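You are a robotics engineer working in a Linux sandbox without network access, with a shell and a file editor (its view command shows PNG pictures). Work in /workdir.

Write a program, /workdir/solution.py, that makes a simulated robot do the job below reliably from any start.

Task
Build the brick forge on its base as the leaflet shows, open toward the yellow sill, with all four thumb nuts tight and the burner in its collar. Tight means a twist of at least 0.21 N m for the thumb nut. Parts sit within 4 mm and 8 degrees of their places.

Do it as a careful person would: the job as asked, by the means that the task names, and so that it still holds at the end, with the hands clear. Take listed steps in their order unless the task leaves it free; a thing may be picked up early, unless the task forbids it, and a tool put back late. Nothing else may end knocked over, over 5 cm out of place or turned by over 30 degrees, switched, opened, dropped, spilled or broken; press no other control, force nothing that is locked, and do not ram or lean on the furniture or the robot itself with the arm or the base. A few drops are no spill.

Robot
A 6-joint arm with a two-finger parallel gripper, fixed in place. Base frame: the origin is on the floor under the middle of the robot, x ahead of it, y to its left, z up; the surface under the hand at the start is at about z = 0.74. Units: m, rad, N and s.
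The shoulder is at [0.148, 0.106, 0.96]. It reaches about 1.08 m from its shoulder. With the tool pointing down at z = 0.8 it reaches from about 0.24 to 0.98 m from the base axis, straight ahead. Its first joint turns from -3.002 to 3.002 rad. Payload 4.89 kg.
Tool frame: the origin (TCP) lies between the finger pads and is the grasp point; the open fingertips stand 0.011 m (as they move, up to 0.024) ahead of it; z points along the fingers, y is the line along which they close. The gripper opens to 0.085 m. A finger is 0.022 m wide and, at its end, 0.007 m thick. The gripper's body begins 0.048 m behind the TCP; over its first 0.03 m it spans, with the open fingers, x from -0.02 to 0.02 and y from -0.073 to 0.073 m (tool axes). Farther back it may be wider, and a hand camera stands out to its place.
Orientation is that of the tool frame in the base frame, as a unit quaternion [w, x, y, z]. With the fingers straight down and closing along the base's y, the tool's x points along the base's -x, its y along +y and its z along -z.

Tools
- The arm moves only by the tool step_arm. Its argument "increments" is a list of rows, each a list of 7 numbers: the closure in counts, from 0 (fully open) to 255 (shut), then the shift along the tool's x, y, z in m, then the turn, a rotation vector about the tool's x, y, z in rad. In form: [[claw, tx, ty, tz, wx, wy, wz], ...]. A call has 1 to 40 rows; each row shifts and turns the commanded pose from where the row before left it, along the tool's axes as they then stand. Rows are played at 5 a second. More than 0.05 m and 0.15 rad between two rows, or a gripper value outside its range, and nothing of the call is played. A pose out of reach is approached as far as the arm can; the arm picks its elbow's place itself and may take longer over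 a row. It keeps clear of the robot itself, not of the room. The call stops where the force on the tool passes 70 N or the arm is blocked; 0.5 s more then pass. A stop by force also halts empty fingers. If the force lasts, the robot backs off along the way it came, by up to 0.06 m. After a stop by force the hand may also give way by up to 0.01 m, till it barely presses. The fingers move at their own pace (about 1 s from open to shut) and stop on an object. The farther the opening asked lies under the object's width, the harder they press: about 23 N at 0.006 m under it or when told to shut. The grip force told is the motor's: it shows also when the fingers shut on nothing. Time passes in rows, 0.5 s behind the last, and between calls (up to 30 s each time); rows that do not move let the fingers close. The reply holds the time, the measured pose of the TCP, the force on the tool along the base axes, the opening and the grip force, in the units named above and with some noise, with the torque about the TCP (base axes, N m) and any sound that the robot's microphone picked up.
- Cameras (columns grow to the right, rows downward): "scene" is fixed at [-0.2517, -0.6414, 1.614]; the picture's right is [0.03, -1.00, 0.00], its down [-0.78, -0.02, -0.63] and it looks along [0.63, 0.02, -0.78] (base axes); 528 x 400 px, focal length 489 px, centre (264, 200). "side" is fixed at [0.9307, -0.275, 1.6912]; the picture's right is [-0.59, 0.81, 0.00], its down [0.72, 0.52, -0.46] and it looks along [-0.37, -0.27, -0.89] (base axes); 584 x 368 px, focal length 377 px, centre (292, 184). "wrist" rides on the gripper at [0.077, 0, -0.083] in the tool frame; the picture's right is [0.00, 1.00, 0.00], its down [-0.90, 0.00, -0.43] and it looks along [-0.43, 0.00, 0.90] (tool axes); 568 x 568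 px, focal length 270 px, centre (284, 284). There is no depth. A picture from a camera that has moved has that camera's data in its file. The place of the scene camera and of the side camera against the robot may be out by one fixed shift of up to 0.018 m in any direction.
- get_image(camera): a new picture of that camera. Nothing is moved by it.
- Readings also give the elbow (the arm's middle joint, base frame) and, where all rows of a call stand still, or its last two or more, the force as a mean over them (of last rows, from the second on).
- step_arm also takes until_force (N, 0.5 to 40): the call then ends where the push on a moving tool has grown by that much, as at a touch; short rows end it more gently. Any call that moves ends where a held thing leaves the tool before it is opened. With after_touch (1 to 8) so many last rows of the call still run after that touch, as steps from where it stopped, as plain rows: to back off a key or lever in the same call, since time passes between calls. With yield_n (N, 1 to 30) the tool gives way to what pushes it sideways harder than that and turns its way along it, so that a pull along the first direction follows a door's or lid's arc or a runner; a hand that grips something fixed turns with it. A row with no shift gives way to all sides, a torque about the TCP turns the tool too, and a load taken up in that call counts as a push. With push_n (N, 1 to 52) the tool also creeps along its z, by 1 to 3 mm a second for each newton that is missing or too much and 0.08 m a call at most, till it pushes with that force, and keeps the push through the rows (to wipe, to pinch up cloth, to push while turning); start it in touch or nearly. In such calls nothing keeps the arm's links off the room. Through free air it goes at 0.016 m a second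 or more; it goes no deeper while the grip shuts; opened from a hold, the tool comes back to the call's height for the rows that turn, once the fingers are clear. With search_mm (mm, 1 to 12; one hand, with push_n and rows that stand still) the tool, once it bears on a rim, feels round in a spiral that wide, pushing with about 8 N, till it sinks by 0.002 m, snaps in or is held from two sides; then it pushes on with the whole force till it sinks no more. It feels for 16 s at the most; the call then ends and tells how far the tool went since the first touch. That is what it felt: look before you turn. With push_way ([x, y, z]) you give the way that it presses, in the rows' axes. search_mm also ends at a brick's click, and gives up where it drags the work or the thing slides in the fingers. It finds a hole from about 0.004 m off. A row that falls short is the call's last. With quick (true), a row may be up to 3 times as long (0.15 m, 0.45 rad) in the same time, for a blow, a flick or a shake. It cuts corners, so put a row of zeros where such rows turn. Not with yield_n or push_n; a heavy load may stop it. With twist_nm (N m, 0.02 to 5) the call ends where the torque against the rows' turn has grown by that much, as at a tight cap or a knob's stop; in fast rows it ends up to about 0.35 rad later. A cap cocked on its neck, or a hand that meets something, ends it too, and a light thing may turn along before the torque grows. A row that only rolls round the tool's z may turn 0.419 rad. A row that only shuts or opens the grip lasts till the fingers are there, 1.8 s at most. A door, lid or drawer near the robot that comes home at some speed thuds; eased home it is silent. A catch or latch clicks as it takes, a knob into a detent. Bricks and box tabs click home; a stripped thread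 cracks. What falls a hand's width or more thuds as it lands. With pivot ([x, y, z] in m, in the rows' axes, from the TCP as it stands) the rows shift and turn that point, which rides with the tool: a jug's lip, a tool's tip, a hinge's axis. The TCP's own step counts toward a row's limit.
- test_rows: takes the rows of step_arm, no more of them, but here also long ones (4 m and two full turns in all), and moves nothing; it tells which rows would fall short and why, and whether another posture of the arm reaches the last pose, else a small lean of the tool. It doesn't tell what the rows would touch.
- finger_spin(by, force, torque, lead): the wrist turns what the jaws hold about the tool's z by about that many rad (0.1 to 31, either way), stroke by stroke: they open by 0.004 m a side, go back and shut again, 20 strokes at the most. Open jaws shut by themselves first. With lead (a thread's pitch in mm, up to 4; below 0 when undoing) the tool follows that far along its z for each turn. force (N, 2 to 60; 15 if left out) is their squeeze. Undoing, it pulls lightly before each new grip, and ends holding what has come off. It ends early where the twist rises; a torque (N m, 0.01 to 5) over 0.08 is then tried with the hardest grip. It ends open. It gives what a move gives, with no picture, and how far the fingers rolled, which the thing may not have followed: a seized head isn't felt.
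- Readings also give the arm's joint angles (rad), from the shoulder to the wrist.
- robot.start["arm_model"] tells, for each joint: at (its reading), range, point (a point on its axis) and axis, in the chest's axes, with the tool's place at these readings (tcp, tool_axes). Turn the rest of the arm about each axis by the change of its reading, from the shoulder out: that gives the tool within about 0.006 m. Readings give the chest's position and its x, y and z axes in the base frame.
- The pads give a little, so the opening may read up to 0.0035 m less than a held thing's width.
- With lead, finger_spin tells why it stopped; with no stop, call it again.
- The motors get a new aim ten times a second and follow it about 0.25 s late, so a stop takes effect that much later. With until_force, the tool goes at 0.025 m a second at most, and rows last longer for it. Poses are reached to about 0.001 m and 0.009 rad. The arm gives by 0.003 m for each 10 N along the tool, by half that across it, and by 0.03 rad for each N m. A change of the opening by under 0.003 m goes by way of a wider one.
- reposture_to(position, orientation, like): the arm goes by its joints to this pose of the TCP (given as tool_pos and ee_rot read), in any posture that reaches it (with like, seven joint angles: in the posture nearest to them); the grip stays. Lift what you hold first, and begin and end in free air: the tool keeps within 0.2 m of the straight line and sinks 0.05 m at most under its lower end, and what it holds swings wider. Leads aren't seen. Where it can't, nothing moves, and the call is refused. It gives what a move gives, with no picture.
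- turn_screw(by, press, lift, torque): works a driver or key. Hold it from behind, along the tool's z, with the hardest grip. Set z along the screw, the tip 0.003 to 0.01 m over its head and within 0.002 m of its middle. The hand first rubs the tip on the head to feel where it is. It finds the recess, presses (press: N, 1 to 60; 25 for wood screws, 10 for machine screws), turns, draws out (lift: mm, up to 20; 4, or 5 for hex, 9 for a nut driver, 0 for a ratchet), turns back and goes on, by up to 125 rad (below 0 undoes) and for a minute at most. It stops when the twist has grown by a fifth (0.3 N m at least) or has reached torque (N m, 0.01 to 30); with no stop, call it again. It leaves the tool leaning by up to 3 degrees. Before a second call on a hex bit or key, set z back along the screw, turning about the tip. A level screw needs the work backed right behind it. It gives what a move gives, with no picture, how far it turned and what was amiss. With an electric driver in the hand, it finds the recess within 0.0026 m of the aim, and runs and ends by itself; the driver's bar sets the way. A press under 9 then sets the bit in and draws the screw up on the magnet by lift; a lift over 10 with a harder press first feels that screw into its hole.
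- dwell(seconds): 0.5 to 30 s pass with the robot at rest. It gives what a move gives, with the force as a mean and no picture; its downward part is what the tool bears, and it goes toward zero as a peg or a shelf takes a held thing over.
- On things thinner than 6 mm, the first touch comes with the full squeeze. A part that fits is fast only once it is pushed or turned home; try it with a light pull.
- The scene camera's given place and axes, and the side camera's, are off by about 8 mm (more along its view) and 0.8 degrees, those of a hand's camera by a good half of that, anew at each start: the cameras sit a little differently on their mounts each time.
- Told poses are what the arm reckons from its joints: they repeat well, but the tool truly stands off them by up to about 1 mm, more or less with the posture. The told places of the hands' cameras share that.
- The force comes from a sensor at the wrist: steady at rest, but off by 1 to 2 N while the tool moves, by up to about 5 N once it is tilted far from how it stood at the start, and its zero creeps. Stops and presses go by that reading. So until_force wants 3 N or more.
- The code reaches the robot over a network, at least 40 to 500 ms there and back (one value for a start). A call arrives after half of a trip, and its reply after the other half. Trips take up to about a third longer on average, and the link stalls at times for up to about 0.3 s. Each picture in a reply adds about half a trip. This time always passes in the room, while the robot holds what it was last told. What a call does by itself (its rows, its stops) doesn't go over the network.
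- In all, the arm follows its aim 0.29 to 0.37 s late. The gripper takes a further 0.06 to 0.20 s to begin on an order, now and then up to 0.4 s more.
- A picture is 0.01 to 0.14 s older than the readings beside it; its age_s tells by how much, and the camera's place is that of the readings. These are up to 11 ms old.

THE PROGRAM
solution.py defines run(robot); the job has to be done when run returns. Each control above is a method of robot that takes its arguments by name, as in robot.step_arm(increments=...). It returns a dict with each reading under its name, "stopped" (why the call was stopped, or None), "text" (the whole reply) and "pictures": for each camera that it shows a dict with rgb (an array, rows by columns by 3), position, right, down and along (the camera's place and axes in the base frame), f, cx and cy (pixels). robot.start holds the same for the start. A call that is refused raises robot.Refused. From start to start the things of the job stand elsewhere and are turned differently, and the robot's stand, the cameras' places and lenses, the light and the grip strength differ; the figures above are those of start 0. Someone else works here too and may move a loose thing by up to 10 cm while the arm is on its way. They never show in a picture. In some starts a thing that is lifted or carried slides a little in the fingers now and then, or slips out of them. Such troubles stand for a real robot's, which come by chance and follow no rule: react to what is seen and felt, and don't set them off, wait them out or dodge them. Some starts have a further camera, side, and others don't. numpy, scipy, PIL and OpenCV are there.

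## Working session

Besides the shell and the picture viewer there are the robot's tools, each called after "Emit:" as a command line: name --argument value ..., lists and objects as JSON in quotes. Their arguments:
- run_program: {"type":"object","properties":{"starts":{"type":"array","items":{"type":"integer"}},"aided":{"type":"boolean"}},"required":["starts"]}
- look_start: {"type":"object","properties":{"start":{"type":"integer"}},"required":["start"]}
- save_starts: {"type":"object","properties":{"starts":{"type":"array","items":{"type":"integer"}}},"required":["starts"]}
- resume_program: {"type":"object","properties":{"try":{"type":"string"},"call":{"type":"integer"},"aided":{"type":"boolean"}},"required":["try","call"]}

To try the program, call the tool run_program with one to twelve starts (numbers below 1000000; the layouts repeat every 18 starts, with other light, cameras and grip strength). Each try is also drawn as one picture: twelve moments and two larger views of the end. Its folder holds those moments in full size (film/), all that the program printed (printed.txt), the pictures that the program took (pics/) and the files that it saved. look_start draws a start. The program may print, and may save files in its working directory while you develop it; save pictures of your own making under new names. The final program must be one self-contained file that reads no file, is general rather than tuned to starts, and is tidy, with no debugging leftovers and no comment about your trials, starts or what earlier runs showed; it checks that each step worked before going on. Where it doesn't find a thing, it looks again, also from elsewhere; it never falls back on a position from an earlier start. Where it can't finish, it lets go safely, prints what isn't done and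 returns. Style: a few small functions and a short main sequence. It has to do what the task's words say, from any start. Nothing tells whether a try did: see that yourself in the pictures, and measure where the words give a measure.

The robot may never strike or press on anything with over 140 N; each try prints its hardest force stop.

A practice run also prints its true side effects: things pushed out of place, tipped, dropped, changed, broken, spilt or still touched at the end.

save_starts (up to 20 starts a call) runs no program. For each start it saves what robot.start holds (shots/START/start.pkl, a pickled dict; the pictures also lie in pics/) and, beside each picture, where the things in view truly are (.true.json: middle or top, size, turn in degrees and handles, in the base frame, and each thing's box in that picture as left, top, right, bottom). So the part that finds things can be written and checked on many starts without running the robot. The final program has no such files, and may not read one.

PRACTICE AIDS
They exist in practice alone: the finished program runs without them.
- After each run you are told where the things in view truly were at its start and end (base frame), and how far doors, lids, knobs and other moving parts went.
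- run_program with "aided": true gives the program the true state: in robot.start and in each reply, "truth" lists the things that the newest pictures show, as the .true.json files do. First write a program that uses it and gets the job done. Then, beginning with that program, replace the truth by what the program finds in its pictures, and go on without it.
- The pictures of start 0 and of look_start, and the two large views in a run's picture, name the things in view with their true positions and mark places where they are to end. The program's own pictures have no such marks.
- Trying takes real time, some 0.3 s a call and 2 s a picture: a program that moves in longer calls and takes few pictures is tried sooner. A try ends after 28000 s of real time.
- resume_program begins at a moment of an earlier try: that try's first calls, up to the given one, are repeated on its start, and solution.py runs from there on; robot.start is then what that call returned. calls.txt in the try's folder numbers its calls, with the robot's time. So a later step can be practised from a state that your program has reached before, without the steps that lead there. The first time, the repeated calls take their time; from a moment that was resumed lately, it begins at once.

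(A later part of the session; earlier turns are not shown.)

View /workdir/v/ends030.png

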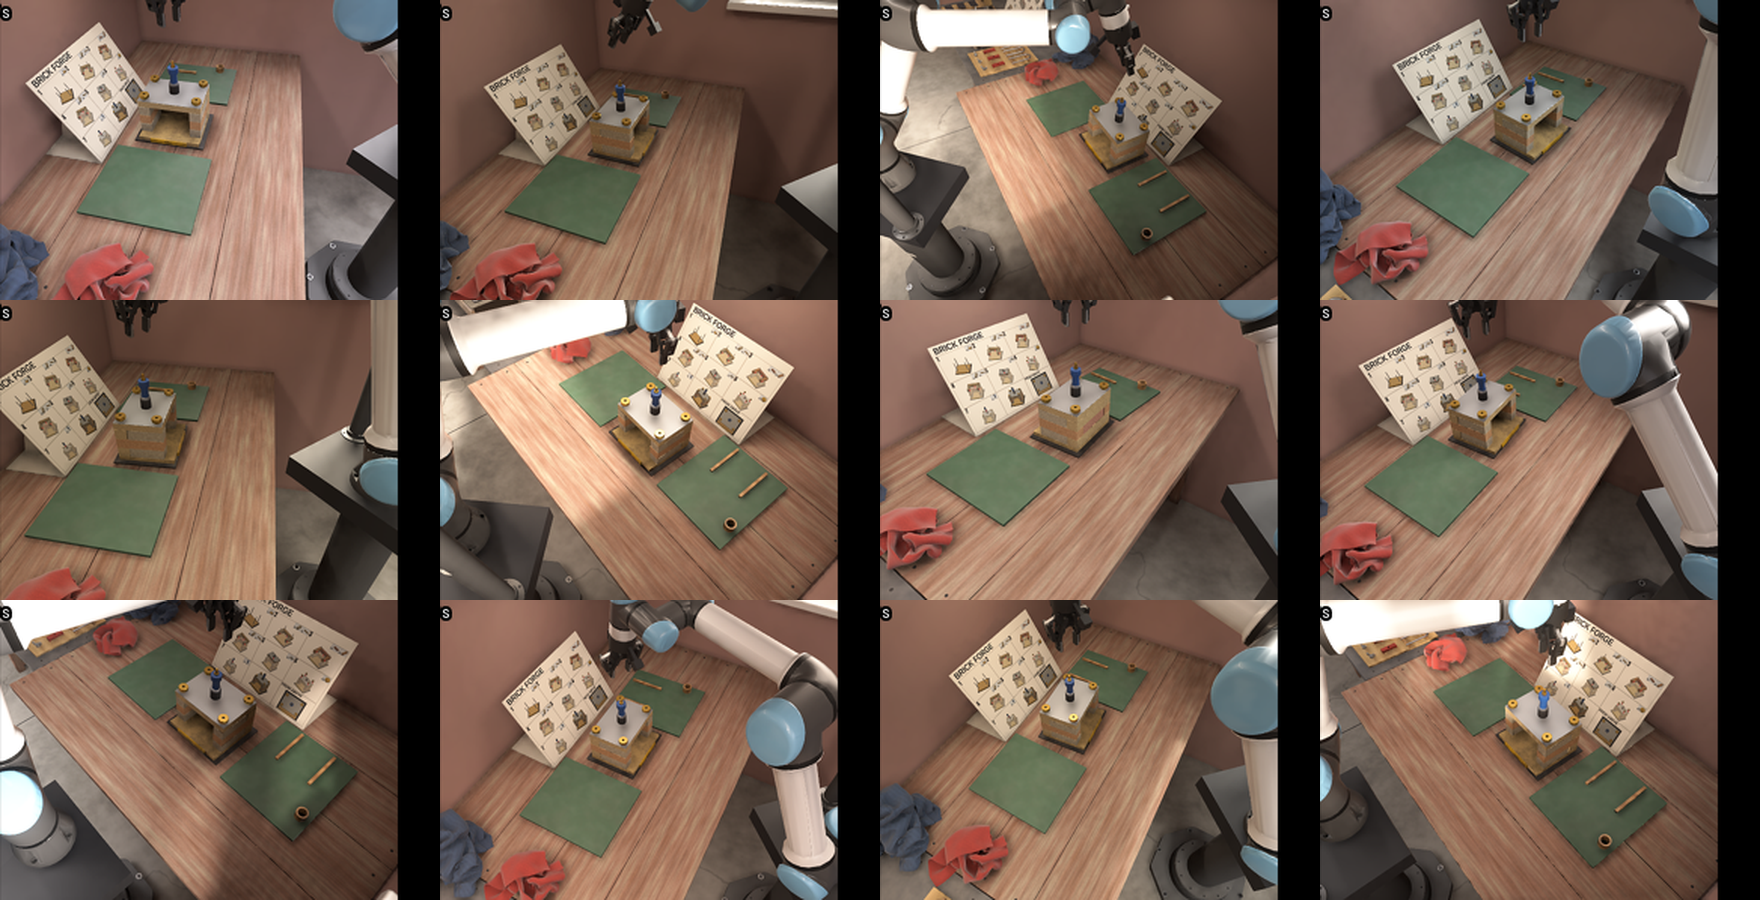

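```bash
cd /workdir; sed -n 40,520p solution.py
```

```text
def unit(vector):
    return vector / (np.linalg.norm(vector, axis=-1, keepdims=True) + 1e-12)


def heading(angle):
    return np.array([np.cos(angle), np.sin(angle), 0])


def ring(radius, count):
    return [radius * heading(2 * np.pi * i / count - np.pi / 2) for i in range(count)]


def bearing(vector):
    return np.arctan2(vector[1], vector[0])


def wrap(angle):
    return (angle + np.pi) % (2 * np.pi) - np.pi


def swing(start, end):
    """The shortest turn that takes one direction to another."""
    axis = np.cross(start, end)
    return unit(axis) * np.arctan2(np.linalg.norm(axis), start @ end)


def apart(a, b):
    return np.linalg.norm(a[:3, 3] - b[:3, 3])


def tilt(frame):
    return np.arccos(frame[2, 2].clip(-1, 1))


inv = np.linalg.inv

# ---------------------------------------------------------------- the things

Solid = namedtuple("Solid", "middle half round")


def block(x, y, z):
    """A box from its spans in mm; a single number is a span to both sides."""
    spans = np.array([(-s, s) if np.isscalar(s) else s for s in (x, y, z)]) / 1000
    return Solid(spans.mean(1), abs(spans[:, 1] - spans[:, 0]) / 2, False)


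def drum(radius, z, x=0, y=0):
    return block((x - radius, x + radius), (y - radius, y + radius), z)._replace(round=True)


def brick(length, *holes):
    return [block(length / 2, 18, 16)], [(x, 0, z, 5) for x in holes for z in (-16, 16)]


RODS = [(x, y) for y in (52, -52) for x in (-82, 82)]
BENCH, FLOOR, ROD_TOP = 0.74, 0.764, 0.892

# Solids and the rims of holes (x, y, z, radius in mm).  The base has its sill toward -y.
MODELS = {
    "long": brick(200, -82, 82),
    "medium": brick(140, -52, 52),
    "short": brick(103, 33.5),
    "plain": brick(125),
    "roof": ([block(100, 70, 11), drum(16, (11, 41))], [(x, y, 11, 5) for x, y in RODS] + [(0, 0, 41, 12)]),
    "nut": ([drum(14.3, (-3, 8)), drum(9, (-8, -3))], [(0, 0, 8, 4), (0, 0, -8, 4)]),
    "burner": ([drum(16, (27, 42)), drum(11, (-61.5, 30)), drum(15, (-16.5, -10.5)), drum(4, (40, 61.5))], []),
    "base": ([block(100, (-100, 70), (-18, 0)), block(115, (-105, 85), (-24, -18)),
              block(60, (-105, -100), (-18, 0))] + [drum(4, (0, 128), x, y) for x, y in RODS], []),
    "leaflet": ([block(1, 210, (0, 320))], []),
}
BRICKS = ("long", "medium", "short", "plain")
WIDTHS = {"roof": 0.032, "nut": 0.030, "burner": 0.032, **dict.fromkeys(BRICKS, 0.036)}

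# The first solid's log colour ratios (red / green, green / blue) less the bench's, and their spread.
TINTS = {"long": (-.10, .14, .16), "medium": (0, .15, .16), "short": (-.15, 0, .16), "plain": (.07, .03, .16),
         "roof": (-.20, -.13, .2), "base": (-.07, .22, .2)}


def fingertip(opening):
    """How far the fingertips stand ahead of the tool's origin."""
    return 0.024 - 1.8 * opening ** 2


@functools.lru_cache
def hand_solids(opening):
    gap, tip = opening * 500, fingertip(opening) * 1000
    finger = [(11, 0, 8, tip - 20, tip), (12, 0, 13, tip - 40, tip - 20), (19, 0, 34, -48, tip - 40)]
    return [block(x, (side * (gap + inner), side * (gap + outer)), (back, front))
            for x, inner, outer, back, front in finger for side in (-1, 1)] + [
        block(8, 60 + gap * 0.32, (-60, -48)), block(20, 60 + gap * 0.32, (-100, -57)), drum(40, (-200, -100)),
        block((-56, -28), 19, (-130, -83)), block((68, 98), 20, (-115, -84)), block((56, 68), 20, (-115, -91))]


def grid(*spans):
    return np.stack(np.meshgrid(*spans, indexing="ij"), -1).reshape(-1, len(spans))


def skin(solids, step):
    """Points on the solids' surfaces, about one step apart."""
    out = []
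    for middle, half, is_round in solids:
        spans = [np.linspace(-1, 1, int(2 * h / step) + 2) for h in half]
        points = np.vstack([grid(*[(-1, 1) if j == i else spans[j] for j in range(3)]) for i in range(3)])
        if is_round:
            points[:, :2] = unit(points[:, :2]) * abs(points[:, :2]).max(1, keepdims=True)
        out.append(middle + points * half)
    return np.vstack(out)


def hidden(solids, frame, eye, points):
    """Whether the way from each point to the eye leads through one of the solids."""
    to_local = inv(frame)
    points = carry(to_local, points)
    way = carry(to_local, eye) - points + 1e-9
    out = np.zeros(len(points), bool)
    for middle, half, is_round in solids:
        p, half = points - middle, half - 0.0003
        first, last = np.sort([(-half - p) / way, (half - p) / way], axis=0)
        if is_round:
            a, b = (way[:, :2] ** 2).sum(1), (p * way)[:, :2].sum(1)
            root = np.sqrt(np.maximum(b * b - a * ((p[:, :2] ** 2).sum(1) - half[0] ** 2), 0))
            first[:, :2], last[:, :2] = ((-b - root) / a)[:, None], ((-b + root) / a)[:, None]
        out |= first.max(1).clip(min=0) < last.min(1).clip(max=1)
    return out


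def edges(kind, eye):
    """Points along a thing's edges and outline for this eye, with the edges' directions."""
    def line(middle, axis, half):
        steps = np.linspace(-1, 1, int(half / 0.002) + 3)[1:-1, None]
        return np.hstack([middle + steps * half * axis, np.tile(axis, (len(steps), 1))])

    def circle(middle, radius):
        spokes = np.array([heading(a) for a in np.linspace(0, 2 * np.pi, int(radius * 1500) + 10, False)])
        return np.hstack([middle + radius * spokes, np.cross(Z, spokes)])

    solids, holes = MODELS[kind]
    out = [circle(np.array(hole[:3]) / 1000, hole[3] / 1000) for hole in holes]
    for middle, half, is_round in solids:
        if is_round:
            toward = eye - middle
            spread = np.arccos(min(1, half[0] / np.hypot(*toward[:2])))
            out += [circle(middle + side * half[2] * Z, half[0]) for side in (-1, 1)]
            out += [line(middle + half[0] * heading(bearing(toward) + side * spread), Z, half[2]) for side in (-1, 1)]
        else:
            for i, axis in enumerate(np.eye(3)):
                for corner in grid(*[(0,) if j == i else (-1, 1) for j in range(3)]):
                    toward = eye - middle - corner * half
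                    # Faces that are seen edge-on show no edges of their own.
                    breadths = corner * toward * 2 * half.prod() / half[i] / half / (toward @ toward)
                    if breadths.max() > 0.01:
                        out.append(line(middle + corner * half, axis, half[i]))
    return np.hsplit(np.vstack(out), 2)


def inside(solids, points, margin):
    return any((abs(points - middle) < half + margin).all(1).any() for middle, half, _ in solids)


class Thing:
    """A thing at its pose, with how well the pictures bear it out."""

    def __init__(self, kind, frame, support=0.0):
        self.kind, self.frame, self.support = kind, frame, support
        self.solids, self.holes = MODELS[kind]

    def points(self, step):
        return carry(self.frame, skin(self.solids, step))

    def clashes(self, other):
        gap = apart(self.frame, other.frame)
        return gap < (0.027 if self.kind == other.kind else 0.015) or gap < 0.3 and any(
            inside(a.solids, carry(inv(a.frame), b.points(0.008)), -0.004) for a, b in ((self, other), (other, self)))


# ---------------------------------------------------------------- seeing

WHITE = np.log(258)
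WIDE, NARROW = (10, 7, 5, 3, 2, 2), (5, 3, 2, 2)  # How far edges are looked for, in pixels, round by round.


class Camera:
    """How the wrist camera truly sits against its told place, and how it shows the bench's wood."""
    mount, wood = np.eye(4), np.zeros(3, "f4")

    def off_colour(self, tints, colour):
        """How far these tints are from a colour, which bright light washes out: first its red, then its green."""
        room = WHITE - self.wood[2] - tints[..., 2] + tints[..., 1] - colour[1]
        red, green = np.minimum(room - colour[0] - self.wood[0], 0), np.minimum(room, 0)
        return np.hypot(tints[..., 0] - colour[0] - red + green, tints[..., 1] - colour[1] - green)


class View:
    """A picture of the wrist camera, with the camera's place and the hand that is in the way."""

    def __init__(self, picture, tool, opening, camera):
        self.rgb, self.f = picture["rgb"], picture["f"]
        self.centre = np.array([picture["cx"], picture["cy"]]) - 0.5
        self.told = pose(picture["position"])
        self.told[:3, :3] = np.column_stack([picture[axis] for axis in ("right", "down", "along")])
        self.tool, self.opening, self.camera = tool, opening, camera
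        smooth = cv2.GaussianBlur(self.rgb.astype("f4"), (0, 0), 0.7)
        self.shade = smooth @ np.array([[.33, 1.5, 0], [.34, -1.5, 1.2], [.33, 0, -1.2]], "f4")
        self.logs = np.log(smooth + 4) @ np.array([[1, 0, 0], [-1, 1, 1], [0, -1, 0]], "f4")

    @property
    def frame(self):
        return self.told @ self.camera.mount

    @property
    def eye(self):
        return self.frame[:3, 3]

    def project(self, points):
        local = carry(inv(self.frame), points)
        return self.centre + self.f * local[..., :2] / local[..., 2:].clip(min=1e-3)

    def rays(self, pixels):
        return unit(np.c_[(pixels - self.centre) / self.f, np.ones(len(pixels))] @ self.frame[:3, :3].T)

    def on_plane(self, pixels, height):
        rays = self.rays(pixels)
        return self.eye + rays * ((height - self.eye[2]) / rays[:, 2:].clip(max=-1e-3))

    def shows(self, points, others=()):
        pixels = self.project(points)
        free = ((pixels > 3) & (pixels < np.array(self.rgb.shape[1::-1]) - 4)).all(1)
        hand = [s._replace(half=s.half + 0.0015) for s in hand_solids(self.opening)[:8]]
        free &= ~hidden(hand, self.tool, self.eye, points)
        for other in others:
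            free &= ~hidden(other.solids, other.frame, self.eye, points)
        return free

    def tint(self, pixels):
        return sample(self.logs, pixels) - self.camera.wood


def sample(image, pixels):
    rows = np.asarray(pixels, "f4").reshape(len(pixels), -1, 2)
    values = cv2.remap(image, rows, None, cv2.INTER_LINEAR, borderMode=cv2.BORDER_REPLICATE)
    return values.reshape(pixels.shape[:-1] + image.shape[2:])


def wood_colour(views):
    logs = np.vstack([view.logs[::4, ::4].reshape(-1, 3) for view in views])
    red, green, light = logs.T
    return np.median(logs[(red > 0.12) & (red > green) & (light > 3.3) & (light + red < WHITE - 0.01)], axis=0)


def camera_mount(views):
    """The camera's true place against its told one, from spots that several pictures show."""
    sift, spots = cv2.SIFT_create(1500, contrastThreshold=0.008), []
    for view in views:
        keys, codes = sift.detectAndCompute(cv2.cvtColor(view.rgb, cv2.COLOR_RGB2GRAY), None)
        pixels = np.array([key.pt for key in keys]) - 0.25
        free = view.shows(view.eye + 0.3 * view.rays(pixels))
        spots.append((np.c_[(pixels - view.centre) / view.f, np.ones(len(pixels))][free], codes[free]))
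    pairs = [(i, j, spots[i][0][best.queryIdx], spots[j][0][best.trainIdx])
             for i, j in itertools.combinations(range(len(views)), 2)
             for best, second in cv2.BFMatcher().knnMatch(spots[i][1], spots[j][1], k=2)
             if best.distance < 0.75 * second.distance]
    first, second, ray_a, ray_b = map(np.array, zip(*pairs))

    def misses(mount):
        frames = np.array([view.told for view in views]) @ pose(mount[:3], mount[3:])
        a = unit(np.einsum("nij,nj->ni", frames[first, :3, :3], ray_a))
        b = unit(np.einsum("nij,nj->ni", frames[second, :3, :3], ray_b))
        line = frames[second, :3, 3] - frames[first, :3, 3]
        scale = np.sqrt((np.cross(a, line) ** 2 + np.cross(b, line) ** 2).sum(1))
        return np.r_[views[0].f * (line * np.cross(a, b)).sum(1) / scale, mount / 0.01]

    mount = np.zeros(6)
    for tolerance in (3, 1, 0.3):
        mount = least_squares(misses, mount, loss="cauchy", f_scale=tolerance, x_scale=0.001).x
    return pose(mount[:3], mount[3:])


def edge_misses(thing, view, reach, others):
    """For the visible edge points: the way across to the picture's edge (pixels), how clear
    that edge is (0 to 1), and how a small move of the thing would shift them."""
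    points, ways = edges(thing.kind, carry(inv(thing.frame), view.eye))
    points, ways = carry(thing.frame, points), ways @ thing.frame[:3, :3].T
    free = view.shows(points, [thing, *others])
    if not free.any():
        return np.zeros((0, 8))
    points, ways = points[free], ways[free]
    pixels = view.project(points)
    along = unit(view.project(points + 1e-4 * ways) - pixels)
    across = along[:, ::-1] * (1, -1)
    steps = np.arange(-reach - 1, reach + 1.1, 0.5)
    probes = pixels[:, None] + steps[:, None] * across[:, None]
    profile = sum(sample(view.shade, probes + side * along[:, None]) for side in (-1.3, 0, 1.3)) / 3
    slope = np.linalg.norm(profile[:, 2:] - profile[:, :-2], axis=2) / (profile[..., 0].mean(1)[:, None] + 15)
    left, mid, right = slope[:, :-2], slope[:, 1:-1], slope[:, 2:]
    clear = ((mid - 0.015) / 0.05).clip(0, 1) * ((mid >= left) & (mid > right))
    best = np.arange(len(points)), (clear * mid ** 0.5 * np.exp(-1.5 * (steps[2:-2] / reach) ** 2)).argmax(1)
    miss = steps[2:-2][best[1]] + 0.25 * ((right - left) / (2 * mid - left - right).clip(min=1e-6))[best].clip(-1, 1)
    gain = np.column_stack([((view.project(points + 1e-4 * axis) - pixels) * across).sum(1) for axis in (X, Y, Z)])
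    return np.column_stack([miss, clear[best], 1e4 * gain, 1e4 * np.cross(points - thing.frame[:3, 3], gain)])


def fit(thing, views, slack, others=(), reaches=WIDE):
    """The thing, moved so that its edges lie on those in the pictures.  slack tells how far it
    may be off along and about its own axes; its support is the share of edges that were met."""
    start, thing = thing.frame, Thing(thing.kind, thing.frame.copy())
    axes = np.kron(np.eye(2), start[:3, :3])
    firmness = axes / np.square(slack) @ axes.T
    for reach in reaches:
        found = np.vstack([edge_misses(thing, view, reach, others) for view in views])
        miss, clear, gain = found[:, 0], found[:, 1], found[:, 2:]
        gone = np.r_[thing.frame[:3, 3] - start[:3, 3], turn_of(thing.frame @ inv(start))]
        step = np.zeros(6)
        for _ in range(5):
            weighted = gain.T * clear / (1 + ((miss - gain @ step) / (0.25 * reach)) ** 2)
            step = np.linalg.solve(weighted @ gain + firmness, weighted @ miss - firmness @ gone)
        thing.frame[:3, :3] = pose(turn=step[3:])[:3, :3] @ thing.frame[:3, :3]
        thing.frame[:3, 3] += step[:3]
        thing.support = (clear * (abs(miss - gain @ step) < 0.9)).sum() / max(len(miss), 30)
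    return thing


def yellowness(tints):
    """How yellow these tints are, with an allowance for glints."""
    return tints[..., 1] + 0.35 * (tints[..., 2] - 0.3).clip(0, 1)


def yellow_cover(nut, views):
    """How well a nut's outline covers the yellow round it (0 to 1)."""
    both = either = 1e-9
    for view in views:
        middle, span = nut.frame[:3, 3], np.linspace(-0.024, 0.024, 33)
        facing = unit(view.eye - middle)
        screen = carry(pose(middle - 0.02 * facing, swing(Z, facing)), grid(span, span, [0]))
        yellow = np.interp(yellowness(view.tint(view.project(screen))), (0.1, 0.4), (0, 1))
        covered, free = hidden(nut.solids, nut.frame, view.eye, screen), view.shows(screen)
        both, either = both + free @ (yellow * covered), either + free @ np.maximum(yellow, covered)
    return both / either


def likeness(thing, views, others):
    """How well the pictures bear out a thing's colour and the dark of its holes (0 to 1)."""
    face = carry(thing.frame, skin(thing.solids[:1], 0.006))
    tints = np.vstack([view.tint(view.project(face))[view.shows(face, [thing, *others])] for view in views])
    if len(tints) < 10:
        return 0.0
    dark = []
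    for view, (x, y, z, radius) in itertools.product(views, thing.holes):
        spots = carry(thing.frame, ((x, y, z) + radius * grid((0, -1.7, 1.7), (0, -1.7, 1.7), [0])) / 1000)
        facing = np.sign(z) * thing.frame[:3, 2] @ unit(view.eye - spots[0])
        if facing > 0.6 and view.shows(spots, [thing, *others]).all():
            light = view.tint(view.project(spots))[:, 2]
            dark.append(light[0] < np.median(light) - 0.25)
    tint = np.median(tints[tints[:, 2] >= np.percentile(tints[:, 2], 0 if thing.solids[0].round else 65)], axis=0)
    if thing.kind == "nut":
        # Brass is yellow, or pale and bright where it glints.
        alike = np.interp(np.percentile(tints @ (-0.5, 1, 0.4), 80), (0.15, 0.4), (0, 1))
    elif thing.kind == "burner":
        alike = np.interp(-tint[1], (0.05, 0.27), (0, 1))
    else:
        *colour, spread = TINTS[thing.kind]
        alike = np.exp(-(views[0].camera.off_colour(tint, colour) / spread) ** 2)
    return alike * (0.6 + 0.4 * np.mean(dark) if dark else 0.9)

# ---------------------------------------------------------------- the arm

SHOULDER = np.array([0.06, 0, 0.96])
DOWN = pose(turn=np.pi * Y)
OPEN = 0.085
TWISTS = (0.30, 0.30, 0.30, 0.27, 0.24, 0.24)


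class Trouble(Exception):
    """A step that did not go as planned."""


def upright(position, yaw, lean=0.0):
    """A pose of the tool that points down; a negative lean lowers the camera's side."""
    return pose(position, yaw * Z) @ DOWN @ pose(turn=lean * Y)


def wrist(position, way):
    """For a tool that points this way: the wrist's three joints, and the tool's pose at no roll."""
    hub = position - 0.242 * way
    out = hub - SHOULDER
    side = heading(bearing(out) + np.arccos(min(1, 0.134 / np.hypot(*out[:2]))))
    ahead = unit(np.cross(way, side))
    frame = pose(position)
    frame[:3, :3] = np.column_stack([-ahead, np.cross(ahead, way), way])
    return np.array([hub, hub - 0.1 * ahead, hub - 0.1 * ahead - 0.134 * side]), frame


def roll_of(tool):
    return turn_of(inv(wrist(tool[:3, 3], tool[:3, 2])[1]) @ tool)[2]


def reachable(tool):
    """Whether the arm gets there, clear of its own body and of the mast on its stand."""
    joints, _ = wrist(tool[:3, 3], tool[:3, 2])
    out = joints[2] - SHOULDER
    return (0.3 < np.linalg.norm(out) < 0.813 and bearing(out) > -1.8 and tool[2, 2] < -0.48
            and unit(joints[2] - joints[1]) @ tool[:3, 2] < 0.62 and abs(roll_of(tool)) < 2.85)


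def raised(tool, height):
    """The tool lifted to at least this height, and drawn toward the middle of the arm's reach as far as needed."""
    tool = shifted(tool, max(0, height - tool[2, 3]) * Z)
    middle = SHOULDER + 0.55 * heading(max(bearing(tool[:3, 3] - SHOULDER), -1.2))
    inward = unit((middle - tool[:3, 3]) * (1, 1, 0))
    return next(filter(reachable, (shifted(tool, step * inward) for step in np.arange(0, 0.3, 0.01))), tool)


def above(tool, height):
    """The tool drawn back from a thing: upward, but square to the line along which it closes."""
    return shifted(tool, height * unit(Z - tool[2, 1] * tool[:3, 1]))


def path(start, end, stride=0.045):
    """Poses a row apart on the straight way, on which the wrist rolls within its range."""
    rolls = roll_of(start), roll_of(end)
    for count in itertools.count(int(apart(start, end) / stride) + 1):
        frames = [start]
        for share in np.arange(1, count + 1) / count:
            mixed = start + share * (end - start)
            frames.append(wrist(mixed[:3, 3], unit(mixed[:3, 2]))[1] @ pose(turn=np.interp(share, (0, 1), rolls) * Z))
            if np.linalg.norm(turn_of(inv(frames[-2]) @ frames[-1])) > 0.14:
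                break
        else:
            return frames[1:]


class Arm:
    """The robot, with the pose last commanded (aim) and what it holds (load, in the tool's frame)."""

    def __init__(self, robot):
        self.robot, self.reading, self.camera = robot, robot.start, Camera()
        self.aim, self.claw, self.load = self.tool, 0, None

    @property
    def tool(self):
        frame = pose(self.reading["tool_pos"])
        frame[:3, :3] = Rotation.from_quat(np.roll(self.reading["ee_rot"], -1)).as_matrix()
        return frame

    @property
    def opening(self):
        return self.reading["width"]

    @property
    def held(self):
        return Thing(self.load.kind, self.tool @ self.load.frame)

    def holding(self, frame, height=0.0):
        """The pose of the tool that holds its load this high over the given pose."""
        return shifted(frame, height * Z) @ inv(self.load.frame)

    def play(self, frames, **options):
        """Goes through these poses; tells whether it got to the last one."""
        steps = [inv(a) @ b for a, b in zip([self.aim, *frames], frames)]
        rows = [[self.claw, *step[:3, 3].tolist(), *turn_of(step).tolist()] for step in steps]
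        for first in range(0, len(rows), 40):
            self.reading = self.robot.step_arm(increments=rows[first:first + 40], **options)
            if self.reading["stopped"]:
                break
        miss = frames[-1][:3, 3] - self.tool[:3, 3]
        arrived = not self.reading["stopped"] and np.linalg.norm(miss) < 0.008
        # The joints stick a little, so that one reading tells the commanded pose only in part.
        trust = 0.3 if apart(self.aim, frames[-1]) > 0.005 else 0
        self.aim = shifted(self.tool, (1 - trust) * miss) if arrived else self.tool
        if self.load and self.opening < 0.006:
            self.load = None
            raise Trouble("it slipped out of the fingers")
        return arrived

    def move(self, *goals, stride=0.045):
        frames = [frame for a, b in zip([self.aim, *goals], goals) for frame in path(a, b, stride)]
        if not self.play(frames + frames[-1:] * 2):
            raise Trouble(f"the arm was held up ({self.reading['stopped']})")

    def feel(self, goal, force, stride=0.002):
```

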